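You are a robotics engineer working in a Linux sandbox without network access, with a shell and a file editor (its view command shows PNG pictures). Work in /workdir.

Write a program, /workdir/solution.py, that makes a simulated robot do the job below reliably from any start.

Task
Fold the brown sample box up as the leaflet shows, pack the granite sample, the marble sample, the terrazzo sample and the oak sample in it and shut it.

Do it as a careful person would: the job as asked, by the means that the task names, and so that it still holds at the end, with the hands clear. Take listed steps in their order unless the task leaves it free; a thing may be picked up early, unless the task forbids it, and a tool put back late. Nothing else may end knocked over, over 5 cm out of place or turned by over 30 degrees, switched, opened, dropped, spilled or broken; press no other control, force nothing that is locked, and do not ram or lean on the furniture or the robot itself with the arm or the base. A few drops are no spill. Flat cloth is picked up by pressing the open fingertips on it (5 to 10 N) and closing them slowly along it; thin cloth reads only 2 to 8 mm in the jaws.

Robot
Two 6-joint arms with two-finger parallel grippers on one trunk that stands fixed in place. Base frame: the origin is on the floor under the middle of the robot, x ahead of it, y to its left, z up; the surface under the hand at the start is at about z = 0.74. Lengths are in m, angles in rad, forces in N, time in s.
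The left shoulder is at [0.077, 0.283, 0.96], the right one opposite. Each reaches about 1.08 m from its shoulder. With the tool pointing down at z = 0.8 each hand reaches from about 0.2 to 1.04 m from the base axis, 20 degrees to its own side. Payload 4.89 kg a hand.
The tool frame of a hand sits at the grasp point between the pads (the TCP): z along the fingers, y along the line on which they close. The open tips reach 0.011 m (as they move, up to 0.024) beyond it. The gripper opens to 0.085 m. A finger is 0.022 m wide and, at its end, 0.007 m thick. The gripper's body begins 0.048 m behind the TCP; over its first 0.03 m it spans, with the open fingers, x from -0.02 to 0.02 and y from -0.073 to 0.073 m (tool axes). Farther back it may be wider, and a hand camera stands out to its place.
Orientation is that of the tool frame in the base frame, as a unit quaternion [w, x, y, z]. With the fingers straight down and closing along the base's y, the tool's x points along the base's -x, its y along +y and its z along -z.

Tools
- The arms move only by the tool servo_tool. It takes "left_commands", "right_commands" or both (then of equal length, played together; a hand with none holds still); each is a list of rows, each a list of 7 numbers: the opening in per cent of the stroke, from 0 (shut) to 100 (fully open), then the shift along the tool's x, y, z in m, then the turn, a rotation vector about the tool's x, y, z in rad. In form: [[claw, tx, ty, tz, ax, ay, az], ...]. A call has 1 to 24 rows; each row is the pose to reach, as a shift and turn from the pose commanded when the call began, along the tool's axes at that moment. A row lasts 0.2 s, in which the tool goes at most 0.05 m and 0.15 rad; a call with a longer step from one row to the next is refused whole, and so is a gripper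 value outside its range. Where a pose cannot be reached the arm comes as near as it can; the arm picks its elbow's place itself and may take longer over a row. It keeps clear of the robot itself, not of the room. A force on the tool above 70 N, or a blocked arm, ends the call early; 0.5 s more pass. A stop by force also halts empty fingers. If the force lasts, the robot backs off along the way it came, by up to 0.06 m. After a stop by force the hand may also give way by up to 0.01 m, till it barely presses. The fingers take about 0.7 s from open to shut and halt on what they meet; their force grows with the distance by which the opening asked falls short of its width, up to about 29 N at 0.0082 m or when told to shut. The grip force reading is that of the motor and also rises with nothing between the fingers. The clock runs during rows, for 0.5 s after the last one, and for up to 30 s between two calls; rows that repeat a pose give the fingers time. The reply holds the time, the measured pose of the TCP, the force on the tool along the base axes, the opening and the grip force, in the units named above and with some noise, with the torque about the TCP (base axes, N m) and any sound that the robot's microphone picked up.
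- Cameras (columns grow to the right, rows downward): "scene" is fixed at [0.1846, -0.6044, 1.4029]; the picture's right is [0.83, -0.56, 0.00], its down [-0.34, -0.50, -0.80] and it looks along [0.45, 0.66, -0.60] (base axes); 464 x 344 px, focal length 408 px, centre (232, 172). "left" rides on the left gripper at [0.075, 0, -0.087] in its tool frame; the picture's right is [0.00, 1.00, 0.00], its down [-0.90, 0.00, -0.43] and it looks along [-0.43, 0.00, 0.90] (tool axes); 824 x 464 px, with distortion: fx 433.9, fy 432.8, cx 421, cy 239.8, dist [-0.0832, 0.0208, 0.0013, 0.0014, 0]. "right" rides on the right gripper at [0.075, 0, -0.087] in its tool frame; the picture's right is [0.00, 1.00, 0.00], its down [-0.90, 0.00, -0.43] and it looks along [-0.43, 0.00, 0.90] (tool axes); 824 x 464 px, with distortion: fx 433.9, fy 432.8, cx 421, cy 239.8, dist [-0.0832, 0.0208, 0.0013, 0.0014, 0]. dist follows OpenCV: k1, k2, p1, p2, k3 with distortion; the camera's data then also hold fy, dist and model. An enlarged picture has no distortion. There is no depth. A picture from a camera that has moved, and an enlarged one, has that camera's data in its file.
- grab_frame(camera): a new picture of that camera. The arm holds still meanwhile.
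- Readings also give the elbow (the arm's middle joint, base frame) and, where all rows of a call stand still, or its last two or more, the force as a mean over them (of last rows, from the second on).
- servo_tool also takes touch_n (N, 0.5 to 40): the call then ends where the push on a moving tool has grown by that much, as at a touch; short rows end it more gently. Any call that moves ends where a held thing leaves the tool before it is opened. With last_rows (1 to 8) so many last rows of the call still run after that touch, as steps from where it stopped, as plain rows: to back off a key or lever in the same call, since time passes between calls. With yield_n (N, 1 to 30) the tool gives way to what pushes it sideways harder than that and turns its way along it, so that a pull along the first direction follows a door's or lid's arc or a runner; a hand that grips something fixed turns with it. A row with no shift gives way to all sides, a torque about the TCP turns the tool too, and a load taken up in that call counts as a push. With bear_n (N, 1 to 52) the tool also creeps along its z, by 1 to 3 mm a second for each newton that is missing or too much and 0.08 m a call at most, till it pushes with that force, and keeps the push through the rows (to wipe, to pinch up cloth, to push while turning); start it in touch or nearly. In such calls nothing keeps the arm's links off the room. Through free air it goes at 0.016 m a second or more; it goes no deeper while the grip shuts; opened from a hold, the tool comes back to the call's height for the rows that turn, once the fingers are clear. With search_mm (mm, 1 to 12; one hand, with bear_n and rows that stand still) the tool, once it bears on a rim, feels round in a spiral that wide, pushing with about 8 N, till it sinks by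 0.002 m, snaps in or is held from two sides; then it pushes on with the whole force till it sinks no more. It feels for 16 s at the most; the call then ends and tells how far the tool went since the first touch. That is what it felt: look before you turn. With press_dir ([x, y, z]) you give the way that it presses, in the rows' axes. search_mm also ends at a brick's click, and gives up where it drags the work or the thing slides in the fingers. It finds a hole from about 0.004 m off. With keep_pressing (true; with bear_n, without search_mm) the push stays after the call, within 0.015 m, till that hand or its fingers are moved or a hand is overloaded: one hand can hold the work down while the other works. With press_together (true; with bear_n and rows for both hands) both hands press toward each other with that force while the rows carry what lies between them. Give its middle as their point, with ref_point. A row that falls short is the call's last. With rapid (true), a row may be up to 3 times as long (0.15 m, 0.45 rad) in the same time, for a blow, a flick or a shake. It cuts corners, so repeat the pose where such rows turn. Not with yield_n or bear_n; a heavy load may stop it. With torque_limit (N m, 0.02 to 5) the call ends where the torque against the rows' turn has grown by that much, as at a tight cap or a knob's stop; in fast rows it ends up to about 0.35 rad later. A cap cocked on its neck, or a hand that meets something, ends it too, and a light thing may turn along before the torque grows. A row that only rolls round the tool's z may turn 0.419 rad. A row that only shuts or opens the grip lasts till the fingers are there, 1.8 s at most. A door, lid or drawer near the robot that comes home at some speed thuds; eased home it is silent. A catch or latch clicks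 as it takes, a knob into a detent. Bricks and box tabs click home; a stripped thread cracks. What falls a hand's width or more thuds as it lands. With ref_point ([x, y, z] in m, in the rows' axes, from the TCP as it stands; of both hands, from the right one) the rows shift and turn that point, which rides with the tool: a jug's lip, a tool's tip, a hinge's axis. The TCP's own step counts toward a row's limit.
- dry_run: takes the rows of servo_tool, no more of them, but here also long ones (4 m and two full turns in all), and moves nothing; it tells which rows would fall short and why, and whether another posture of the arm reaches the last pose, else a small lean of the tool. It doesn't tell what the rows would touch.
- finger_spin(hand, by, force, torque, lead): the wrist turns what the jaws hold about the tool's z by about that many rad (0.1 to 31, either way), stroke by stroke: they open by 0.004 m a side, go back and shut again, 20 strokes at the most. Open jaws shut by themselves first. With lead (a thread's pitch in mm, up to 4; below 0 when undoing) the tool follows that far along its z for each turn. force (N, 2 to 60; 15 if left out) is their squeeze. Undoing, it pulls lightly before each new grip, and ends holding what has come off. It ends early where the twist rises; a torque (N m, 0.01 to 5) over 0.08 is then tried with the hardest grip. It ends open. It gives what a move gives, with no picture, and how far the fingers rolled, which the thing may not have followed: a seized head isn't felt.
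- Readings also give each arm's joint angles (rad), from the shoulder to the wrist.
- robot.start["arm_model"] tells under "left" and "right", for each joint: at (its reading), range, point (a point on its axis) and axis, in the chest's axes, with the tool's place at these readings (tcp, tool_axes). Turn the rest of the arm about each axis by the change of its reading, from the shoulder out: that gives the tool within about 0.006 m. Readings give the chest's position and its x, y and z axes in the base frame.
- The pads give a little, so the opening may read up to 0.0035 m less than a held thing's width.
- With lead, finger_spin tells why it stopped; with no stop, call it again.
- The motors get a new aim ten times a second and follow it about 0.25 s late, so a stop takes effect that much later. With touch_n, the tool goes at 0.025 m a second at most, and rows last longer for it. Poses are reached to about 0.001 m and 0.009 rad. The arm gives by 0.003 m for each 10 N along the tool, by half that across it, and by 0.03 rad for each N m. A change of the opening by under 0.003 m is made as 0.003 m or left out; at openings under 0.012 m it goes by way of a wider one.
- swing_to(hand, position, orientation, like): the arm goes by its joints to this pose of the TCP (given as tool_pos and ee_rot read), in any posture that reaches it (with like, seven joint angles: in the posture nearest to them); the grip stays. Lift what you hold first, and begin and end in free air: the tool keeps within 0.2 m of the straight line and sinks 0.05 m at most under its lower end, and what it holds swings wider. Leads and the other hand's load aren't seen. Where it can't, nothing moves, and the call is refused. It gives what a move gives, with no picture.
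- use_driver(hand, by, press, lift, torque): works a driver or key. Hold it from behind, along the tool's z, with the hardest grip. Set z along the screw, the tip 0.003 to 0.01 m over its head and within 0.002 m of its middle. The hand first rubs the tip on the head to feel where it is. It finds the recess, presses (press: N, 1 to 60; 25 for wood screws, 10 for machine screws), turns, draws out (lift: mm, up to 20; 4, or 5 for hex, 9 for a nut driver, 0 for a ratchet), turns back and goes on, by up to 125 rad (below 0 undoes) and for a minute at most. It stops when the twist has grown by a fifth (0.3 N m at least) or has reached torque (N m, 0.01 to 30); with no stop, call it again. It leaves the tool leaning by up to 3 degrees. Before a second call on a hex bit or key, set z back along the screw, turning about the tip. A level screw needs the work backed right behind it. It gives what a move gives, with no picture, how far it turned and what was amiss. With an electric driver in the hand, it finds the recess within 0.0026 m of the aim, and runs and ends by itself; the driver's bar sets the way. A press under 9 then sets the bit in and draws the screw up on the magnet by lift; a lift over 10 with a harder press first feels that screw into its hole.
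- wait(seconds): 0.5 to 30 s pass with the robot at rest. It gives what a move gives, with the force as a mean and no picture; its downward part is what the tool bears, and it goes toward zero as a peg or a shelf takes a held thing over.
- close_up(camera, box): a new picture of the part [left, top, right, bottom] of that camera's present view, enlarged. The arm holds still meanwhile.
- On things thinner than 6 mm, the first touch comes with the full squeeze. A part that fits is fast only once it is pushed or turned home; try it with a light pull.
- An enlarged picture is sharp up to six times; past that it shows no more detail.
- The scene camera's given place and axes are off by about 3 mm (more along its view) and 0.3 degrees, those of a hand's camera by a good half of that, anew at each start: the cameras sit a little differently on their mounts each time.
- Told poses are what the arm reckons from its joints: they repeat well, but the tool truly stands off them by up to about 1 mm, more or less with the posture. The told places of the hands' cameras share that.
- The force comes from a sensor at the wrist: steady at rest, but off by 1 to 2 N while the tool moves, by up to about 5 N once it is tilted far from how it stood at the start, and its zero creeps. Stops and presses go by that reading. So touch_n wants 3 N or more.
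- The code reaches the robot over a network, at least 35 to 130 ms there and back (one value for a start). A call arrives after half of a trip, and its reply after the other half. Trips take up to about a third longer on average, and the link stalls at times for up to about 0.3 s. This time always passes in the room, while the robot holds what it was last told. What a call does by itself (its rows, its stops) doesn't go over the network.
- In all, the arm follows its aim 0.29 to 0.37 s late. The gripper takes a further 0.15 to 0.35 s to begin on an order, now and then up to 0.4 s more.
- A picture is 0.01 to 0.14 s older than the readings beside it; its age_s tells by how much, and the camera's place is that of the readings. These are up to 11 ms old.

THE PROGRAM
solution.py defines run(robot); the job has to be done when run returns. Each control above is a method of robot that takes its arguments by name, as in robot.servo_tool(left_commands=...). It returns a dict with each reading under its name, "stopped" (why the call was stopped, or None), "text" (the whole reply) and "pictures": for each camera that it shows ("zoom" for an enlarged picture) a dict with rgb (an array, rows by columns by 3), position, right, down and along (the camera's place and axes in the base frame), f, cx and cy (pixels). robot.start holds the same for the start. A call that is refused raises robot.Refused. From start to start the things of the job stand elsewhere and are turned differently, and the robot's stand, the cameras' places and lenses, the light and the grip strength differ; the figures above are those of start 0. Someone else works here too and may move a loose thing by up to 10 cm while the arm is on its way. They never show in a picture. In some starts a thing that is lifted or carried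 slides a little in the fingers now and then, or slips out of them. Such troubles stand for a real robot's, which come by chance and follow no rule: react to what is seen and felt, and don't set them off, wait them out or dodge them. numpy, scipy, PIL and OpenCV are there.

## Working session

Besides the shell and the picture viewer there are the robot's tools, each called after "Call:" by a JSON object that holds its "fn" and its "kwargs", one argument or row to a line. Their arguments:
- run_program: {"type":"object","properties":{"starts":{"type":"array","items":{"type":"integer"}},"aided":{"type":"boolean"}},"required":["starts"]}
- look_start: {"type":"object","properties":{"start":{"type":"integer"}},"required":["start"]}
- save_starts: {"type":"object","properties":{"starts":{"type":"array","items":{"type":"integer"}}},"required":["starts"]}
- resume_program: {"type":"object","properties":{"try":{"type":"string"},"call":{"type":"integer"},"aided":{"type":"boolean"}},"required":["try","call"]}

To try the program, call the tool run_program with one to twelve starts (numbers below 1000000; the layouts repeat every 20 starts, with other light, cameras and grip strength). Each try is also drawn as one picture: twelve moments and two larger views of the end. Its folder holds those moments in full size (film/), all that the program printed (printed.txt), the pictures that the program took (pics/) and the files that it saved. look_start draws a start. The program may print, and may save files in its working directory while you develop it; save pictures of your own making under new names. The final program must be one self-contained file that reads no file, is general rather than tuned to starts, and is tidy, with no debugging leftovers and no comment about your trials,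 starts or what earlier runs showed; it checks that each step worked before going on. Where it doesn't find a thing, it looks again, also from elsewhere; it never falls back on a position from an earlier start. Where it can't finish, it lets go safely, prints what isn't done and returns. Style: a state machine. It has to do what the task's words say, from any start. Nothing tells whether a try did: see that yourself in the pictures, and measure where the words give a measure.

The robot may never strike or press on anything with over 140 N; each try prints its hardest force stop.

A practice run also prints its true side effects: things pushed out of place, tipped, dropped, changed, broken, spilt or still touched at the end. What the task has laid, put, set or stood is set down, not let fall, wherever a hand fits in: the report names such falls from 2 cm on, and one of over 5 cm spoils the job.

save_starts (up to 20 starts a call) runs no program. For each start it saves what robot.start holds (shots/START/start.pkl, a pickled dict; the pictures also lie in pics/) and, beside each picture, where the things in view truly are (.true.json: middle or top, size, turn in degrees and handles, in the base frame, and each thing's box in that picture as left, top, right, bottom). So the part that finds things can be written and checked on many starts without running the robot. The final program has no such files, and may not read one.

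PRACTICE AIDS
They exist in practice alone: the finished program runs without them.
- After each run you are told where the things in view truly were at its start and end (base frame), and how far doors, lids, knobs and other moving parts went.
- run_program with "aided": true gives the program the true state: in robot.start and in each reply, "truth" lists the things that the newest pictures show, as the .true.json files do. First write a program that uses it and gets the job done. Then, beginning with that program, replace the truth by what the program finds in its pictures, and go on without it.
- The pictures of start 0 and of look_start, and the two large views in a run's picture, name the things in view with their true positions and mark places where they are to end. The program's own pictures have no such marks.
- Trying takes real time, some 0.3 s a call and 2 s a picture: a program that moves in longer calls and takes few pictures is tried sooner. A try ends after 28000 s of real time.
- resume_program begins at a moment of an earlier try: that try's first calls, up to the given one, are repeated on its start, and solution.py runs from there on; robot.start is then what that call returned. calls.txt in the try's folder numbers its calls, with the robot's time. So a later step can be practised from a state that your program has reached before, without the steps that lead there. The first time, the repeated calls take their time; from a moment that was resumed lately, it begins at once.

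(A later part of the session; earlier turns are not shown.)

Call:
{"fn": "run_program", "kwargs": {
  "starts": [0,6,12,10],
  "aided": true
}}

```text
start 0: the program ran to its end; ended at 510 s after 263 calls; force stops 0; side effects: none; picture: runs/033_start0/film.png
truly, at the start (base frame, m): brown sample box middle [0.505, 0.07, 0.741], turned 8.0 degrees; granite sample middle [0.524, 0.444, 0.75], turned -103.0 degrees; brown sample box inside top [0.504, 0.071, 0.743], turned 8.0 degrees; marble sample middle [0.788, 0.309, 0.75], turned -105.0 degrees; terrazzo sample middle [0.727, 0.045, 0.75], turned 84.0 degrees; oak sample middle [0.809, -0.258, 0.75], turned -23.0 degrees; brown sample box lid middle [0.474, 0.285, 0.741], turned to 0.0 degrees (shut 90.0, open 0.0); brown sample box lid flap middle [0.459, 0.385, 0.741], turned to 0.0 degrees (shut 90.0, open 0.0); brown sample box right lid wing middle [0.578, 0.303, 0.741], turned to 0.0 degrees (shut 90.0, open 0.0); brown sample box left lid wing middle [0.368, 0.273, 0.741], turned to 0.0 degrees (shut 90.0, open 0.0); brown sample box inner wall middle [0.528, -0.095, 0.741], turned to -0.0 degrees (shut 90.0, open 0.0); brown sample box back wall middle [0.489, 0.18, 0.741], turned to -0.0 degrees (shut 90.0, open 0.0); brown sample box wall top middle [0.524, -0.068, 0.741], turned to -0.0 degrees (shut 90.0, open 0.0); brown sample box right back ear middle [0.604, 0.196, 0.741], turned to 0.0 degrees (shut 90.0, open 0.0); brown sample box front wall middle [0.52, -0.041, 0.741], turned to -0.0 degrees (shut 90.0, open 0.0); brown sample box right front ear middle [0.635, -0.025, 0.741], turned to -0.0 degrees (shut 90.0, open 0.0)
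truly, at the end (base frame, m): brown sample box middle [0.509, 0.068, 0.741], turned 9.0 degrees; granite sample middle [0.524, 0.444, 0.75], turned -103.0 degrees; brown sample box inside top [0.509, 0.07, 0.743], turned 9.0 degrees; marble sample middle [0.788, 0.309, 0.75], turned -105.0 degrees; terrazzo sample middle [0.727, 0.045, 0.75], turned 84.0 degrees; oak sample middle [0.809, -0.258, 0.75], turned -23.0 degrees; brown sample box inner wall middle [0.523, -0.026, 0.796], turned to 70.9 degrees (shut 90.0, open 0.0); brown sample box wall top middle [0.526, -0.048, 0.783], turned to 34.6 degrees (shut 90.0, open 0.0); brown sample box left back ear middle [0.428, 0.141, 0.771], turned to 89.2 degrees (shut 90.0, open 0.0); brown sample box left front ear middle [0.455, -0.025, 0.771], turned to 87.9 degrees (shut 90.0, open 0.0); brown sample box front wall middle [0.524, -0.032, 0.761], turned to 51.6 degrees (shut 90.0, open 0.0); brown sample box right back ear middle [0.565, 0.162, 0.771], turned to 88.1 degrees (shut 90.0, open 0.0); brown sample box right front ear middle [0.588, -0.005, 0.771], turned to 87.9 degrees (shut 90.0, open 0.0); brown sample box back wall middle [0.492, 0.178, 0.742], turned to 0.0 degrees (shut 90.0, open 0.0); brown sample box left side middle [0.414, 0.054, 0.766], turned to 78.8 degrees (shut 90.0, open 0.0); brown sample box lid middle [0.476, 0.283, 0.742], turned to -0.1 degrees (shut 90.0, open 0.0)
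truly, parts that move: brown sample box lid turns from 90 (shut) to 0 (open) degrees: 0 at the start, -0.4 to 0 on the way, -0.1 at the end; brown sample box lid flap turns from 90 (shut) to 0 (open) degrees: 0 at the start, 0 to 0 on the way, 0 at the end; brown sample box right lid wing turns from 90 (shut) to 0 (open) degrees: 0 at the start, 0 to 0 on the way, 0 at the end; brown sample box left lid wing turns from 90 (shut) to 0 (open) degrees: 0 at the start, 0 to 0 on the way, 0 at the end; brown sample box inner wall turns from 90 (shut) to 0 (open) degrees: -0 at the start, -0 to 121.4 on the way, 70.9 at the end; brown sample box back wall turns from 90 (shut) to 0 (open) degrees: -0 at the start, -0.1 to 0.4 on the way, 0 at the end; brown sample box wall top turns from 90 (shut) to 0 (open) degrees: -0 at the start, -0.1 to 62.1 on the way, 34.6 at the end; brown sample box right back ear turns from 90 (shut) to 0 (open) degrees: 0 at the start, -0.3 to 150.3 on the way, 88.1 at the end
end t 509.5 Ls=79 Rfe=88 Lfe=88 Rbe=88 Lbe=89 F=52 T=35 I=71

start 6: the program ran to its end; ended at 204 s after 110 calls; force stops 1, the hardest at 70 N; side effects: none; picture: runs/033_start6/film.png
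truly, at the start (base frame, m): brown sample box middle [0.562, 0.185, 0.741], turned 141.0 degrees; granite sample middle [0.683, 0.487, 0.75], turned -27.0 degrees; brown sample box inside top [0.56, 0.183, 0.743], turned 141.0 degrees; marble sample middle [0.77, 0.336, 0.75], turned 165.0 degrees; terrazzo sample middle [0.867, -0.32, 0.75], turned -26.0 degrees; oak sample middle [0.59, -0.308, 0.75], turned 62.0 degrees; brown sample box left lid wing middle [0.504, -0.053, 0.741], turned to 0.0 degrees (shut 90.0, open 0.0); brown sample box inner wall middle [0.667, 0.314, 0.741], turned to -0.0 degrees (shut 90.0, open 0.0); brown sample box wall top middle [0.65, 0.292, 0.741], turned to -0.0 degrees (shut 90.0, open 0.0); brown sample box left back ear middle [0.581, 0.026, 0.741], turned to 0.0 degrees (shut 90.0, open 0.0); brown sample box front wall middle [0.632, 0.271, 0.741], turned to -0.0 degrees (shut 90.0, open 0.0); brown sample box right front ear middle [0.543, 0.345, 0.741], turned to -0.0 degrees (shut 90.0, open 0.0); brown sample box lid middle [0.424, 0.017, 0.741], turned to -0.0 degrees (shut 90.0, open 0.0); brown sample box lid flap middle [0.36, -0.062, 0.741], turned to 0.0 degrees (shut 90.0, open 0.0); brown sample box left front ear middle [0.723, 0.198, 0.741], turned to -0.0 degrees (shut 90.0, open 0.0); brown sample box back wall middle [0.491, 0.099, 0.741], turned to -0.0 degrees (shut 90.0, open 0.0)
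truly, at the end (base frame, m): brown sample box middle [0.563, 0.185, 0.741], turned 140.0 degrees; granite sample middle [0.683, 0.487, 0.75], turned -27.0 degrees; brown sample box inside top [0.562, 0.184, 0.743], turned 140.0 degrees; marble sample middle [0.77, 0.336, 0.75], turned 165.0 degrees; terrazzo sample middle [0.867, -0.32, 0.75], turned -26.0 degrees; oak sample middle [0.59, -0.308, 0.75], turned 62.0 degrees; brown sample box right front ear middle [0.56, 0.333, 0.765], turned to -0.2 degrees (shut 90.0, open 0.0); brown sample box right back ear middle [0.418, 0.161, 0.765], turned to -0.3 degrees (shut 90.0, open 0.0); brown sample box wall top middle [0.651, 0.293, 0.742], turned to -0.0 degrees (shut 90.0, open 0.0); brown sample box front wall middle [0.634, 0.271, 0.742], turned to 0.0 degrees (shut 90.0, open 0.0); brown sample box back wall middle [0.492, 0.099, 0.742], turned to 0.2 degrees (shut 90.0, open 0.0); brown sample box inner wall middle [0.669, 0.314, 0.742], turned to -0.0 degrees (shut 90.0, open 0.0); brown sample box right side middle [0.488, 0.247, 0.766], turned to 78.3 degrees (shut 90.0, open 0.0); brown sample box left front ear middle [0.709, 0.211, 0.766], turned to -0.0 degrees (shut 90.0, open 0.0); brown sample box left back ear middle [0.567, 0.038, 0.765], turned to -0.2 degrees (shut 90.0, open 0.0); brown sample box lid middle [0.425, 0.018, 0.742], turned to -0.2 degrees (shut 90.0, open 0.0)
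truly, parts that move: brown sample box left lid wing turns from 90 (shut) to 0 (open) degrees: 0 at the start, 0 to 0 on the way, 0 at the end; brown sample box inner wall turns from 90 (shut) to 0 (open) degrees: -0 at the start, -0 to -0 on the way, -0 at the end; brown sample box wall top turns from 90 (shut) to 0 (open) degrees: -0 at the start, -0 to -0 on the way, -0 at the end; brown sample box left back ear turns from 90 (shut) to 0 (open) degrees: 0 at the start, -0.3 to 0.1 on the way, -0.2 at the end; brown sample box front wall turns from 90 (shut) to 0 (open) degrees: -0 at the start, -0 to -0 on the way, 0 at the end; brown sample box right front ear turns from 90 (shut) to 0 (open) degrees: -0 at the start, -0.2 to -0 on the way, -0.2 at the end; brown sample box lid turns from 90 (shut) to 0 (open) degrees: -0 at the start, -0.2 to -0 on the way, -0.2 at the end; brown sample box lid flap turns from 90 (shut) to 0 (open) degrees: 0 at the start, 0 to 0 on the way, 0 at the end
end t 203.5 Rs=78

start 12: the program ran to its end; ended at 520 s after 262 calls; force stops 0; side effects: none; picture: runs/033_start12/film.png
truly, at the start (base frame, m): brown sample box middle [0.617, 0.083, 0.741], turned 31.0 degrees; granite sample middle [0.55, 0.474, 0.75], turned 0.0 degrees; brown sample box inside top [0.616, 0.084, 0.743], turned 31.0 degrees; marble sample middle [0.887, 0.3, 0.75], turned 146.0 degrees; terrazzo sample middle [0.574, -0.303, 0.75], turned -126.0 degrees; oak sample middle [0.84, -0.064, 0.75], turned -167.0 degrees; brown sample box right lid wing middle [0.593, 0.326, 0.741], turned to 0.0 degrees (shut 90.0, open 0.0); brown sample box lid middle [0.504, 0.269, 0.741], turned to -0.0 degrees (shut 90.0, open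 0.0); brown sample box right back ear middle [0.659, 0.238, 0.741], turned to 0.0 degrees (shut 90.0, open 0.0); brown sample box back wall middle [0.559, 0.178, 0.741], turned to -0.0 degrees (shut 90.0, open 0.0); brown sample box lid flap middle [0.452, 0.356, 0.741], turned to 0.0 degrees (shut 90.0, open 0.0); brown sample box left front ear middle [0.575, -0.073, 0.741], turned to -0.0 degrees (shut 90.0, open 0.0); brown sample box left lid wing middle [0.412, 0.217, 0.741], turned to 0.0 degrees (shut 90.0, open 0.0); brown sample box right side middle [0.716, 0.143, 0.741], turned to 0.0 degrees (shut 90.0, open 0.0); brown sample box left back ear middle [0.46, 0.118, 0.741], turned to 0.0 degrees (shut 90.0, open 0.0); brown sample box left side middle [0.517, 0.023, 0.741], turned to 0.0 degrees (shut 90.0, open 0.0)
truly, at the end (base frame, m): brown sample box middle [0.62, 0.079, 0.741], turned 31.0 degrees; granite sample middle [0.55, 0.474, 0.75], turned 0.0 degrees; brown sample box inside top [0.62, 0.08, 0.743], turned 31.0 degrees; marble sample middle [0.887, 0.3, 0.75], turned 146.0 degrees; terrazzo sample middle [0.574, -0.303, 0.75], turned -126.0 degrees; oak sample middle [0.84, -0.064, 0.75], turned -167.0 degrees; brown sample box inner wall middle [0.675, -0.01, 0.794], turned to 70.4 degrees (shut 90.0, open 0.0); brown sample box wall top middle [0.685, -0.026, 0.778], turned to 34.7 degrees (shut 90.0, open 0.0); brown sample box left back ear middle [0.518, 0.114, 0.771], turned to 89.2 degrees (shut 90.0, open 0.0); brown sample box left front ear middle [0.607, -0.028, 0.771], turned to 87.6 degrees (shut 90.0, open 0.0); brown sample box front wall middle [0.675, -0.01, 0.758], turned to 42.5 degrees (shut 90.0, open 0.0); brown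 sample box right back ear middle [0.636, 0.187, 0.771], turned to 89.0 degrees (shut 90.0, open 0.0); brown sample box right front ear middle [0.723, 0.042, 0.772], turned to 87.6 degrees (shut 90.0, open 0.0); brown sample box back wall middle [0.563, 0.174, 0.742], turned to 0.2 degrees (shut 90.0, open 0.0); brown sample box left side middle [0.538, 0.029, 0.766], turned to 78.8 degrees (shut 90.0, open 0.0); brown sample box lid middle [0.507, 0.264, 0.742], turned to -0.2 degrees (shut 90.0, open 0.0)
truly, parts that move: brown sample box right lid wing turns from 90 (shut) to 0 (open) degrees: 0 at the start, 0 to 0 on the way, 0 at the end; brown sample box lid turns from 90 (shut) to 0 (open) degrees: -0 at the start, -0.3 to -0 on the way, -0.2 at the end; brown sample box right back ear turns from 90 (shut) to 0 (open) degrees: 0 at the start, -0.1 to 151.8 on the way, 89 at the end; brown sample box back wall turns from 90 (shut) to 0 (open) degrees: -0 at the start, -0.1 to 0.4 on the way, 0.2 at the end; brown sample box lid flap turns from 90 (shut) to 0 (open) degrees: 0 at the start, 0 to 0 on the way, 0 at the end; brown sample box left front ear turns from 90 (shut) to 0 (open) degrees: -0 at the start, -0.4 to 149.7 on the way, 87.6 at the end; brown sample box left lid wing turns from 90 (shut) to 0 (open) degrees: 0 at the start, 0 to 0 on the way, 0 at the end; brown sample box right side turns from 90 (shut) to 0 (open) degrees: 0 at the start, 0 to 133 on the way, 77.9 at the end
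end t 519.9 Ls=79 Rfe=88 Lfe=88 Rbe=89 Lbe=89 F=42 T=35 I=70

start 10: the program ran to its end; ended at 503 s after 258 calls; force stops 2, the hardest at 71 N; side effects: none; picture: runs/033_start10/film.png
truly, at the start (base frame, m): brown sample box middle [0.533, 0.113, 0.741], turned 1.0 degrees; granite sample middle [0.465, 0.487, 0.75], turned -16.0 degrees; brown sample box inside top [0.533, 0.114, 0.743], turned 1.0 degrees; marble sample middle [0.653, 0.515, 0.75], turned -96.0 degrees; terrazzo sample middle [0.693, -0.159, 0.75], turned -68.0 degrees; oak sample middle [0.397, -0.23, 0.75], turned -10.0 degrees; brown sample box inner wall middle [0.536, -0.054, 0.741], turned to -0.0 degrees (shut 90.0, open 0.0); brown sample box wall top middle [0.535, -0.027, 0.741], turned to -0.0 degrees (shut 90.0, open 0.0); brown sample box front wall middle [0.535, 0.001, 0.741], turned to -0.0 degrees (shut 90.0, open 0.0); brown sample box right front ear middle [0.651, 0.002, 0.741], turned to -0.0 degrees (shut 90.0, open 0.0); brown sample box lid flap middle [0.528, 0.431, 0.741], turned to 0.0 degrees (shut 90.0, open 0.0); brown sample box left front ear middle [0.419, -0.002, 0.741], turned to -0.0 degrees (shut 90.0, open 0.0); brown sample box right lid wing middle [0.635, 0.335, 0.741], turned to 0.0 degrees (shut 90.0, open 0.0); brown sample box lid middle [0.529, 0.33, 0.741], turned to 0.0 degrees (shut 90.0, open 0.0); brown sample box right side middle [0.649, 0.114, 0.741], turned to 0.0 degrees (shut 90.0, open 0.0); brown sample box left lid wing middle [0.423, 0.331, 0.741], turned to 0.0 degrees (shut 90.0, open 0.0)
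truly, at the end (base frame, m): brown sample box middle [0.539, 0.111, 0.741], turned 1.0 degrees; granite sample middle [0.465, 0.488, 0.75], turned -16.0 degrees; brown sample box inside top [0.539, 0.113, 0.743], turned 1.0 degrees; marble sample middle [0.653, 0.515, 0.75], turned -96.0 degrees; terrazzo sample middle [0.693, -0.159, 0.75], turned -68.0 degrees; oak sample middle [0.397, -0.23, 0.75], turned -10.0 degrees; brown sample box inner wall middle [0.541, 0.016, 0.797], turned to 69.8 degrees (shut 90.0, open 0.0); brown sample box left back ear middle [0.467, 0.193, 0.771], turned to 88.9 degrees (shut 90.0, open 0.0); brown sample box back wall middle [0.536, 0.222, 0.742], turned to 0.1 degrees (shut 90.0, open 0.0); brown sample box right back ear middle [0.606, 0.196, 0.771], turned to 88.9 degrees (shut 90.0, open 0.0); brown sample box wall top middle [0.541, -0.006, 0.784], turned to 33.4 degrees (shut 90.0, open 0.0); brown sample box front wall middle [0.541, 0.009, 0.761], turned to 52.1 degrees (shut 90.0, open 0.0); brown sample box right front ear middle [0.608, 0.029, 0.771], turned to 88.6 degrees (shut 90.0, open 0.0); brown sample box left front ear middle [0.472, 0.026, 0.772], turned to 89.3 degrees (shut 90.0, open 0.0); brown sample box left side middle [0.442, 0.109, 0.766], turned to 77.7 degrees (shut 90.0, open 0.0); brown sample box right side middle [0.635, 0.113, 0.766], turned to 78.4 degrees (shut 90.0, open 0.0)
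truly, parts that move: brown sample box inner wall turns from 90 (shut) to 0 (open) degrees: -0 at the start, -0 to 121.7 on the way, 69.8 at the end; brown sample box wall top turns from 90 (shut) to 0 (open) degrees: -0 at the start, -0 to 60.8 on the way, 33.4 at the end; brown sample box front wall turns from 90 (shut) to 0 (open) degrees: -0 at the start, -0.1 to 90.8 on the way, 52.1 at the end; brown sample box right front ear turns from 90 (shut) to 0 (open) degrees: -0 at the start, -0.2 to 152 on the way, 88.6 at the end; brown sample box lid flap turns from 90 (shut) to 0 (open) degrees: 0 at the start, 0 to 0 on the way, 0 at the end; brown sample box left front ear turns from 90 (shut) to 0 (open) degrees: -0 at the start, -0 to 151.8 on the way, 89.3 at the end; brown sample box right lid wing turns from 90 (shut) to 0 (open) degrees: 0 at the start, 0 to 0 on the way, 0 at the end; brown sample box lid turns from 90 (shut) to 0 (open) degrees: 0 at the start, -0.3 to 0 on the way, -0.2 at the end
end t 503.3 Rs=78 Ls=78 Rfe=89 Lfe=89 Rbe=89 Lbe=89 F=52 T=33 I=70
```

```bash
cd /workdir; grep -n "^[a-zQ]\|!" runs/033*/log.txt | cut -c1-250
```

```text
runs/033_start0/log.txt:140:176 t351 insist<roll_front A(0 -81 20)F(-1 1 1)g12.5 B(0 36 8)F(-0 2 4) Rs=87 Ls=87 Rfe=90 Lfe=90 Rbe=88 Lbe=89 F=90 T=52 I=121 |1 -0 !['stopped in row 3 (right hand): the held thing left the tool; the commanded pose is no
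runs/033_start0/log.txt:181:220 t429 roll_front A(3 -84 50)F(-0 1 0)g49.7 B(2 36 9)F(-0 -0 3) Rs=79 Ls=79 Rfe=88 Lfe=88 Rbe=88 Lbe=89 F=52 T=35 I=71 |1 -0 !['stopped in row 4 (right hand): the held thing left the tool; the commanded pose is now the m
runs/033_start0/log.txt:182:roll_front: what the hand held left it
runs/033_start0/log.txt:214:255 t498 roll_front A(4 -85 50)F(-0 1 1)g49.7 B(1 35 9)F(-1 2 5) Rs=79 Ls=79 Rfe=88 Lfe=88 Rbe=88 Lbe=89 F=52 T=35 I=71 |0 0 !['stopped in row 4 (right hand): the held thing left the tool; the commanded pose is now the mea
runs/033_start0/log.txt:215:roll_front: what the hand held left it
runs/033_start0/log.txt:222:QUIT
runs/033_start10/log.txt:24:raise_sides: the edge slipped off the finger
runs/033_start10/log.txt:188:229 t453 insist<roll_front A(2 -66 49)F(-1 -2 6) B(1 35 9)F(-3 0 6) Rs=92 Ls=92 Rfe=101 Lfe=108 Rbe=89 Lbe=89 F=65 T=35 I=86 |0 0 !['stopped in row 2 (right hand): the force on the tool passed its limit at 71 N (the readi
runs/033_start10/log.txt:189:roll_front: stopped in row 2 (right hand): the force on the tool passed its limit at 71 N (the readings are from after the stop); the commanded pose is now the measured one
runs/033_start10/log.txt:211:254 t497 insist<roll_front A(2 -69 49)F(-2 0 6)g2.4 B(2 34 9)F(-2 -1 4) Rs=91 Ls=92 Rfe=104 Lfe=107 Rbe=89 Lbe=89 F=64 T=33 I=88 |1 -1 !['stopped in row 1 (right hand): the force on the tool passed its limit at 71 N (the 
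runs/033_start10/log.txt:212:roll_front: stopped in row 1 (right hand): the force on the tool passed its limit at 71 N (the readings are from after the stop); the commanded pose is now the measured one
runs/033_start10/log.txt:217:QUIT
runs/033_start12/log.txt:179:218 t437 roll_front A(2 -83 53)F(-0 0 0)g49.9 B(0 35 9)F(-1 1 5) Rs=78 Ls=79 Rfe=88 Lfe=88 Rbe=89 Lbe=89 F=52 T=35 I=70 |0 0 !['stopped in row 4 (right hand): the held thing left the tool; the commanded pose is now the me
runs/033_start12/log.txt:180:roll_front: what the hand held left it
runs/033_start12/log.txt:213:254 t508 roll_front A(1 -82 48)F(-0 0 1)g50.6 B(1 35 9)F(-1 -0 5) Rs=78 Ls=79 Rfe=88 Lfe=88 Rbe=89 Lbe=89 F=42 T=36 I=74 |1 -1 !['stopped in row 3 (right hand): the held thing left the tool; the commanded pose is now the 
runs/033_start12/log.txt:214:roll_front: what the hand held left it
runs/033_start12/log.txt:221:QUIT
runs/033_start6/log.txt:44:raise_sides: the edge slipped off the finger
runs/033_start6/log.txt:59:79 t142 pry<raise_sides A(-152 -31 0)F(-0 1 1) B(-0 15 8)F(-0 2 5) Rs=4 Ls=78 |-1 -1 !['stopped in row 4 (left hand): the force on the tool passed its limit at 70 N (the readings are from after the stop); the commanded pose
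runs/033_start6/log.txt:60:raise_sides: stopped in row 4 (left hand): the force on the tool passed its limit at 70 N (the readings are from after the stop); the commanded pose is now the measured one
runs/033_start6/log.txt:87:QUIT
```

```bash
cd /workdir; sed -n '30,62p' runs/033_start6/log.txt | cut -c1-170; echo; sed -n '15,36p' runs/033_start10/log.txt | cut -c1-170; echo;  sed -n '108,152p' runs/033_start0/log.txt | sed -E 's/(Rs|Ls|Rfe|Lfe|Rbe|Lbe)=(7[7-9]|8[0-9]|9[0-3]) //g' | cut -c1-170
```

```text
47 t84 travel<pin B(-0 16 75)F(0 -0 0) Ls=78 |0 0
48 t87 approach<pin B(0 15 16)F(0 -0 0) Ls=78 |0 0
49 t89 pin<raise_sides B(0 15 8)F(-1 6 25) Ls=78 |0 0
50 t91 bear<pin B(-0 15 8)F(3 2 36) Ls=78 |0 0
51 t92 bear<pin B(-0 15 8)F(5 3 43) Ls=78 |0 0
52 t94 travel<look B(-0 15 8)F(4 3 43) Ls=78 |0 0
54 t97 travel<pry A(-158 -30 59)F(1 0 0) B(-0 15 8)F(5 3 43) Ls=78 |0 0
55 t100 approach<pry A(-158 -31 6)F(0 -0 0) B(-0 15 8)F(5 3 43) Ls=78 |0 0
56 t101 pry<raise_sides A(-157 -30 0)F(-1 -1 6) B(-0 15 8)F(4 3 42) Ls=78 |0 0
57 t102 bear<pry A(-157 -30 0)F(-0 -1 5) B(-0 15 8)F(4 3 43) Ls=78 |0 0
58 t104 pry<raise_sides A(-152 -30 0)F(-20 -3 8) B(-0 15 8)F(6 3 42) Ls=78 |0 0
59 t105 bear<pry A(-152 -30 0)F(-16 -0 7) B(-0 15 8)F(5 3 42) Ls=78 |0 0
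60 t107 pry<raise_sides A(-150 -30 12)F(-16 -2 -2) B(-0 15 8)F(6 3 42) Rs=14 Ls=78 |0 0
61 t110 pry<raise_sides A(-137 -30 28)F(0 0 -1) B(-0 15 8)F(5 3 42) Rs=4 Ls=78 |0 0
raise_sides: the edge slipped off the finger
62 t110 ease_off<back_off A(-137 -30 28)F(0 -0 -0) B(-0 15 8)F(5 3 43) Rs=4 Ls=78 |0 0
63 t112 back_off<back_off A(-136 -30 87)F(0 0 -1) B(-0 15 8)F(5 2 42) Rs=4 Ls=78 |0 0
64 t114 ease_off<back_off A(-135 -31 87)F(0 0 -0) B(-0 15 9)F(0 0 3) Rs=4 Ls=78 |0 0
65 t116 back_off<back_off A(-136 -31 87)F(0 0 -1) B(-1 47 58)F(0 -0 -0) Rs=4 Ls=78 |0 0
66 t120 travel<look  |0 0
69 t124 travel<pin B(0 16 75)F(0 0 0) Rs=4 Ls=78 |0 0
70 t128 approach<pin B(0 16 15)F(0 0 -0) Rs=4 Ls=78 |0 0
71 t129 pin<raise_sides B(0 15 8)F(-1 6 25) Rs=4 Ls=78 |0 0
72 t131 bear<pin B(0 16 8)F(3 2 35) Rs=4 Ls=78 |0 0
73 t132 bear<pin B(0 16 8)F(5 3 43) Rs=4 Ls=78 |0 0
74 t134 travel<look B(0 16 8)F(4 3 44) Rs=4 Ls=78 |0 0
76 t137 travel<pry A(-158 -30 60)F(0 0 -0) B(0 16 8)F(4 3 44) Rs=4 Ls=78 |0 0
77 t140 approach<pry A(-158 -30 6)F(0 0 0) B(0 16 8)F(4 3 43) Rs=4 Ls=78 |0 0
78 t141 pry<raise_sides A(-156 -30 0)F(-2 1 6) B(-0 16 8)F(5 2 43) Rs=4 Ls=78 |0 0
79 t142 pry<raise_sides A(-152 -31 0)F(-0 1 1) B(-0 15 8)F(-0 2 5) Rs=4 Ls=78 |-1 -1 !['stopped in row 4 (left hand): the force on the tool passed its limit at 70 N (the 
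raise_sides: stopped in row 4 (left hand): the force on the tool passed its limit at 70 N (the readings are from after the stop); the commanded pose is now the measured o
80 t143 ease_off<back_off A(-152 -31 0)F(0 0 0) B(-0 15 8)F(0 0 3) Rs=4 Ls=78 |-1 -1
81 t145 back_off<back_off A(-150 -31 60)F(0 -0 -1) B(-0 15 8)F(0 -0 3) Rs=4 Ls=78 |-1 -1

29 t45 travel<look A(-0 -15 7)F(-7 -0 47)  |0 0
31 t48 travel<pry A(-0 -15 7)F(-7 0 47) B(158 55 60)F(0 0 0)  |0 0
32 t51 approach<pry A(-0 -15 7)F(-7 -0 46) B(158 55 6)F(-0 -1 1)  |0 0
33 t52 pry<raise_sides A(-0 -15 7)F(-7 0 46) B(157 55 0)F(0 1 3)  |0 0
34 t53 bear<pry A(-0 -15 7)F(-7 0 46) B(157 55 0)F(0 1 3)  |0 0
35 t54 bear<pry A(-0 -15 7)F(-7 -0 46) B(157 55 0)F(1 1 4)  |0 0
36 t56 pry<raise_sides A(0 -15 7)F(-7 -0 47) B(152 55 0)F(15 -1 0)  |0 0
37 t58 pry<raise_sides A(-0 -15 7)F(-8 0 47) B(149 56 15)F(15 -1 -2) Rs=18 |0 0
38 t60 pry<raise_sides A(-0 -15 7)F(-7 0 46) B(135 56 27)F(-0 0 -1) Rs=2 |0 0
raise_sides: the edge slipped off the finger
39 t61 ease_off<back_off A(-0 -15 7)F(-7 0 46) B(136 56 26)F(0 -0 -1) Rs=2 |0 0
40 t63 back_off<back_off A(-0 -15 7)F(-7 0 46) B(135 56 87)F(1 1 -2) Rs=2 |0 0
41 t65 ease_off<back_off A(-0 -15 8)F(0 0 4) B(135 56 86)F(1 1 -2) Rs=2 |0 0
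42 t67 back_off<back_off A(-0 -46 58)F(0 0 -1) B(135 56 86)F(0 1 -2) Rs=2 |0 0
43 t71 travel<look  |0 0
46 t75 travel<pin A(0 -16 75)F(1 0 -0) Rs=2 |0 0
47 t78 approach<pin A(-0 -15 15)F(0 -0 -0) Rs=2 |0 0
48 t80 pin<raise_sides A(0 -15 7)F(-7 -1 30) Rs=2 |0 0
49 t81 bear<pin A(0 -15 7)F(-6 2 40) Rs=2 |0 0
50 t82 bear<pin A(0 -15 7)F(-7 -2 45) Rs=2 |0 0
51 t84 travel<look A(0 -15 7)F(-7 -1 45) Rs=2 |0 0
53 t87 travel<pry A(0 -15 7)F(-7 -1 45) B(157 55 60)F(-0 0 -1) Rs=2 |0 0

139 t280 travel<pry A(-1 -207 59)F(-0 -0 0) B(0 35 8)F(-0 3 44) |0 0
140 t283 approach<pry A(-0 -206 5)F(-0 0 0) B(0 35 8)F(-0 3 44) |0 0
141 t284 pry<raise_front A(-0 -206 0)F(-0 -0 4) B(0 35 8)F(0 3 44) |0 0
142 t286 pry<raise_front A(0 -200 1)F(-1 -14 6) B(0 35 8)F(0 3 44) |0 0
143 t287 bear<pry A(0 -200 1)F(-1 -17 6) B(0 35 8)F(0 4 44) |0 0
144 t289 pry<raise_front A(0 -198 16)F(-0 -17 2) B(0 35 8)F(-0 4 44) T=8 I=8 |0 0
145 t291 pry<raise_front A(0 -189 32)F(-3 -16 8) B(0 35 8)F(0 4 44) T=15 I=24 |0 0
146 t293 pry<raise_front A(1 -175 42)F(0 -8 8) B(0 35 8)F(0 4 44) T=12 I=50 |0 0
147 t295 raise_front A(-0 -207 48)F(0 1 -1) B(0 35 8)F(-0 4 44) I=22 |0 0
148 t297 raise_front A(-0 -208 7)F(0 -0 -0) B(0 35 8)F(-0 4 44) I=22 |0 0
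149 t298 raise_front A(0 -185 8)F(1 -2 -1) B(0 35 8)F(-0 4 44) F=3 T=2 I=25 |0 0
150 t304 raise_front A(0 -81 88)F(1 -1 1) B(0 35 8)F(-0 4 44) F=81 T=9 I=40 |0 0
151 t308 raise_front A(0 -81 88)F(-0 -2 2) B(0 35 8)F(0 3 44) F=81 T=9 I=39 |0 0
152 t310 raise_front A(-0 -171 94)F(0 1 -0) B(0 35 8)F(-0 4 44) F=43 I=22 |0 0
153 t311 ease_off<unpin A(0 -171 94)F(0 1 0) B(-0 35 8)F(-1 1 3) F=43 I=22 |0 0
154 t312 unpin<raise_front A(1 -171 94)F(0 1 -0) B(0 35 13)F(0 0 -0) F=43 I=22 |0 0
155 t317 travel<look F=43 I=22 |0 0
158 t319 travel<look F=43 I=22 |0 0
161 t323 travel<pin B(-0 36 75)F(0 0 -1) F=43 I=22 |0 0
162 t326 approach<pin B(0 36 15)F(0 1 -1) F=43 |0 0
163 t328 pin<roll_front B(0 36 8)F(-7 0 36) F=43 |0 0
164 t329 bear<pin B(0 35 8)F(-1 0 45) F=43 |0 0
165 t331 travel<look B(0 35 8)F(-1 0 45) F=43 |0 0
167 t334 travel<roll_front A(-0 -194 83)F(1 -0 -0)g32.4 B(0 35 8)F(-2 1 46) F=43 I=22 |0 0
168 t335 roll_front A(0 -180 55)F(1 -0 -0)g32.4 B(0 35 8)F(-1 1 45) F=43 I=22 |0 0
169 t338 roll_front A(-1 -99 76)F(0 -2 -0)g32.4 B(0 35 8)F(-1 -0 45) F=85 T=4 I=26 |0 0
170 t341 roll_front A(-1 -77 48)F(-0 2 8)g33.6 B(0 35 8)F(-1 0 44) F=90 T=13 I=81 |0 0
171 t342 insist<roll_front A(-1 -75 48)F(-4 0 16)g34.1 B(0 35 8)F(-1 0 44) F=91 T=11 I=90 |0 0
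172 t344 insist<roll_front A(-0 -71 44)F(-6 5 22)g37.2 B(0 35 8)F(-0 -0 44) F=90 T=10 I=101 |0 0
173 t346 insist<roll_front A(-0 -72 39)F(-5 6 27)g36.5 B(0 35 8)F(-0 -0 44) F=90 T=14 I=109 |1 -0
174 t347 insist<roll_front A(-0 -73 36)F(-7 6 34)g35.3 B(0 35 8)F(0 -1 44) F=89 T=20 I=113 |1 -0
175 t349 insist<roll_front A(-0 -73 30)F(-3 13 31)g34.8 B(1 35 8)F(-0 -1 44) F=89 T=31 I=114 |1 -0
176 t351 insist<roll_front A(0 -81 20)F(-1 1 1)g12.5 B(0 36 8)F(-0 2 4) F=90 T=52 I=121 |1 -0 !['stopped in row 3 (right hand): the held thing left the tool; the commande
177 t352 insist<roll_front A(1 -82 20)F(-3 5 5)g10.8 B(1 35 8)F(-0 -1 4) F=90 T=55 I=121 |1 -0
178 t354 insist<roll_front A(1 -83 19)F(1 3 3)g9.1 B(1 35 8)F(-0 -1 5) F=90 T=58 I=121 |1 -0
179 t355 roll_front A(1 -83 19)F(-2 2 13)g9.1 B(1 35 8)F(-0 -1 4) F=90 T=59 I=121 |1 -0
180 t356 roll_front A(1 -83 19)F(-4 1 18)g9.1 B(1 35 8)F(0 -1 4) F=90 T=59 I=120 |1 -0
181 t357 roll_front A(1 -83 19)F(-6 -0 25)g9.1 B(1 35 8)F(1 -1 3) F=90 T=60 I=120 |1 -0
182 t358 roll_front A(1 -83 19)F(-7 -1 31)g9.1 B(1 35 8)F(1 -1 3) F=90 T=60 I=119 |1 -0
183 t360 roll_front A(2 -83 17)F(-7 -1 35)g9.1 B(1 35 8)F(1 -1 3) F=90 T=61 I=119 |1 -0
184 t361 roll_front A(2 -83 14)F(-6 -1 35)g9.1 B(1 35 8)F(1 -1 3) F=90 T=61 I=118 |1 -0
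185 t362 roll_front A(2 -83 11)F(-4 -2 35)g9.1 B(1 35 8)F(1 -1 3) F=90 T=62 I=118 |1 -0
186 t363 ease_off<roll_front A(3 -83 11)F(-1 3 1)g9.1 B(1 35 8)F(0 -1 5) F=90 T=62 I=118 |2 -0
187 t365 set_gap<roll_front A(3 -83 12)F(-0 1 1)g49.9 B(1 35 8)F(0 -1 4) F=88 T=49 I=101 |2 -0
188 t367 roll_front A(3 -84 71)F(-1 0 -0)g49.9 B(1 35 8)F(0 -1 4) F=52 T=35 I=71 |2 -0
```

```bash
cd /workdir; sed -n '130,152p' runs/033_start12/log.txt | sed -E 's/(Rs|Ls|Rfe|Lfe|Rbe|Lbe)=(7[7-9]|8[0-9]|9[0-3]) //g' | cut -c1-170; echo; sed -n '140,162p' runs/033_start10/log.txt | sed -E 's/(Rs|Ls|Rfe|Lfe|Rbe|Lbe)=(7[7-9]|8[0-9]|9[0-3]) //g' | cut -c1-170; echo; ./lg 021 | cut -c1-200
```

```text
166 t340 roll_front A(0 -178 54)F(0 -0 -1)g32.3 B(-0 35 8)F(-0 0 44) F=45 T=4 I=21 |0 0
167 t342 roll_front A(-1 -100 76)F(0 -2 -0)g32.0 B(-0 35 8)F(-1 0 44) F=83 T=6 I=24 |0 0
168 t345 roll_front A(-0 -78 49)F(-0 0 10)g33.6 B(-0 35 8)F(-0 0 43) F=89 T=13 I=78 |0 0
169 t347 insist<roll_front A(-0 -78 49)F(-2 -1 14)g33.3 B(-0 35 8)F(0 -1 43) F=91 T=12 I=86 |0 0
170 t349 insist<roll_front A(-0 -73 44)F(-3 4 20)g35.2 B(-0 35 8)F(0 -0 43) F=89 T=12 I=102 |0 0
171 t351 insist<roll_front A(-0 -73 41)F(-6 6 28)g33.6 B(-0 35 8)F(1 -1 42) F=89 T=16 I=108 |1 -1
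172 t353 insist<roll_front A(-0 -75 36)F(-6 5 31)g30.1 B(-0 35 8)F(1 -1 42) F=89 T=26 I=112 |1 -1
173 t354 insist<roll_front A(1 -78 29)F(-5 3 25)g19.8 B(-0 35 8)F(1 -1 42) F=89 T=38 I=115 |1 -1
174 t356 insist<roll_front A(0 -82 21)F(1 3 9)g11.2 B(-0 35 8)F(0 -0 44) F=90 T=54 I=121 |1 -1
175 t358 insist<roll_front A(-0 -83 18)F(1 1 4)g9.3 B(-0 35 8)F(-0 -0 43) F=91 T=58 I=121 |1 -1
176 t359 roll_front A(-0 -83 18)F(-2 1 11)g9.3 B(-0 35 8)F(0 -1 43) F=90 T=59 I=121 |1 -1
177 t360 roll_front A(-0 -83 18)F(-4 1 16)g9.3 B(-0 35 8)F(1 -1 43) F=90 T=59 I=120 |1 -1
178 t361 roll_front A(-0 -83 18)F(-6 1 24)g9.3 B(-0 35 8)F(1 -1 42) F=90 T=60 I=120 |1 -1
179 t362 roll_front A(-0 -83 18)F(-8 1 30)g9.3 B(-0 35 8)F(2 -2 42) F=90 T=60 I=119 |1 -1
180 t363 roll_front A(1 -83 17)F(-9 1 33)g9.3 B(-0 35 8)F(2 -2 42) F=90 T=61 I=119 |1 -1
181 t364 roll_front A(1 -83 14)F(-6 2 34)g9.3 B(-0 35 8)F(2 -1 42) F=90 T=61 I=118 |1 -1
182 t366 roll_front A(1 -83 12)F(-6 -0 34)g9.3 B(-0 35 8)F(1 -2 42) F=90 T=62 I=118 |1 -1
183 t367 ease_off<roll_front A(1 -83 12)F(2 1 1)g9.3 B(-0 35 8)F(0 -0 43) F=90 T=62 I=117 |1 -1
184 t369 set_gap<roll_front A(1 -84 11)F(0 1 2)g50.6 B(-0 35 8)F(0 -0 43) F=88 T=50 I=102 |1 -1
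185 t371 roll_front A(1 -84 72)F(0 -0 0)g50.6 B(-0 35 8)F(0 -1 43) F=52 T=35 I=70 |1 -1
186 t372 ease_off<unpin A(2 -84 71)F(0 -0 0)g50.6 B(0 35 9)F(-1 0 4) F=52 T=35 I=70 |1 -1
187 t373 unpin<roll_front A(2 -84 71)F(-0 -0 0)g50.6 B(-0 35 14)F(0 -0 -1) F=52 T=35 I=70 |1 -1
188 t378 travel<look F=52 T=35 I=70 |1 -1

173 t358 raise_front A(-0 -170 94)F(0 0 1) B(1 36 8)F(-2 3 45) F=44 I=23 |0 0
174 t360 ease_off<unpin A(0 -170 94)F(0 0 1) B(1 36 9)F(-0 -0 1) F=44 I=23 |0 0
175 t361 unpin<raise_front A(0 -170 94)F(0 1 1) B(1 36 14)F(0 -0 -0) F=44 I=23 |0 0
176 t366 travel<look F=44 I=23 |0 0
179 t367 travel<look F=44 I=23 |0 0
182 t371 travel<pin B(-0 36 76)F(-0 0 0) F=44 I=23 |0 0
183 t374 approach<pin B(0 36 16)F(-0 1 0) F=44 |0 0
184 t376 pin<roll_front B(0 36 8)F(-9 -1 36) F=44 |0 0
185 t378 bear<pin B(-0 36 8)F(-4 -1 44) F=44 |0 0
186 t379 bear<pin B(-0 36 8)F(-2 -0 47) F=44 |0 0
187 t381 travel<look B(-0 36 8)F(-2 -0 47) F=44 |0 0
189 t384 travel<roll_front A(-0 -194 82)F(1 0 -1)g31.6 B(-0 36 8)F(-2 0 47) F=44 I=23 |0 0
190 t385 roll_front A(-0 -179 54)F(-1 -0 -1)g31.6 B(-0 36 8)F(-2 -0 46) F=44 I=23 |0 0
191 t388 roll_front A(1 -99 77)F(0 -1 -0)g31.6 B(-0 36 8)F(-2 -0 47) F=84 T=4 I=27 |0 0
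192 t391 roll_front A(1 -77 49)F(0 2 9)g32.7 B(-0 36 8)F(-2 -0 46) F=89 T=11 I=80 |0 0
193 t392 insist<roll_front A(1 -76 49)F(-1 -1 14)g32.4 B(-0 36 8)F(-1 -1 46) F=91 T=10 I=88 |0 0
194 t394 insist<roll_front A(1 -72 45)F(-2 3 24)g35.1 B(-0 36 8)F(-1 -0 46) F=90 T=9 I=100 |0 0
195 t396 insist<roll_front A(1 -73 42)F(-5 2 31)g33.5 B(0 36 8)F(-1 -1 45) F=90 T=12 I=107 |0 0
196 t397 insist<roll_front A(1 -75 39)F(-8 -0 41)g27.5 B(0 36 8)F(-0 -0 45) F=91 T=19 I=110 |0 0
197 t399 insist<roll_front A(1 -77 36)F(-8 -2 42)g20.8 B(0 36 8)F(-0 -0 45) F=91 T=31 I=111 |0 0
198 t400 insist<roll_front A(1 -80 31)F(-3 2 30)g17.3 B(0 36 8)F(-0 -0 46) F=89 T=42 I=115 |0 0
199 t402 insist<roll_front A(1 -83 27)F(-1 -3 24)g9.2 B(0 36 8)F(-1 -0 46) F=91 T=58 I=122 |0 0
200 t403 roll_front A(1 -83 27)F(-2 -2 28)g9.2 B(0 36 8)F(-0 -0 45) F=91 T=58 I=121 |0 0

/workdir/runs/021_start16
squeeze t=251 A[-45. -82.  12.] F[ 0.5 -2.4  4.9] g9.2  T=59 I=120 |[0. 1.] y5
top    t=252 B[ 60. -81.  53.] F[-0.2 -2.9  4. ] A[-45. -75.  12.] F[ 0.3 -2.2  4.8] g9.2  T=60 I=120 |[0. 1.] y5
top    t=253 B[ 60. -81.  51.] F[-1.2 -2.  11.4] A[-45. -75.  12.] F[ 1.1 -2.2  4.4] g9.2  T=60 I=119 |[0. 1.] y5
top    t=254 B[ 60. -81.  51.] F[-2.9 -1.4 17.9] A[-45. -75.  12.] F[ 1.3 -2.2  4.1] g9.2  T=61 I=119 |[0. 1.] y5
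top    t=256 B[ 60. -81.  51.] F[-4.5 -0.9 24.6] A[-45. -75.  12.] F[ 1.8 -2.4  3.5] g9.2  T=62 I=118 |[0. 1.] y5
top    t=257 B[ 60. -81.  50.] F[-6.2  0.5 30. ] A[-45. -75.  11.] F[ 2.5 -2.6  2.1] g9.2  T=68 I=112 |[0. 1.] y5
   ! ['heard: click, click']
top    t=258 B[ 60. -81.  49.] F[-7.5  1.7 33.4] A[-45. -75.  11.] F[ 2.9 -2.2  1.3] g9.7  T=80 I=100 |[1. 1.] y4 tilt1
top    t=259 B[ 61. -81.  49.] F[-9.3  2.2 39.9] A[-44. -75.  11.] F[ 3.7 -2.3  1. ] g9.7  T=81 I=99 |[1. 1.] y4 tilt1
top    t=260 B[ 61. -82.  48.] F[-8.8  4.  46. ] A[-44. -75.  11.] F[ 4.1 -2.8  0.4] g9.7  T=84 I=96 |[1. 1.] y4 tilt1
top    t=264 B[ 57. -86.  52.] F[-8.1  3.4 44.6]  |[2. 1.] y4 tilt1
top    t=266 B[ 56.  -5. 114.] F[ 0.2 -3.4  1.1]  |[1. 1.] y4
open   t=269 A[-46. -81.  10.] F[-0.1 -0.3  0.3] g50.4  |[1. 1.] y4
done   t=270  |[1. 1.] y4
118 270.3 s servo_tool
```

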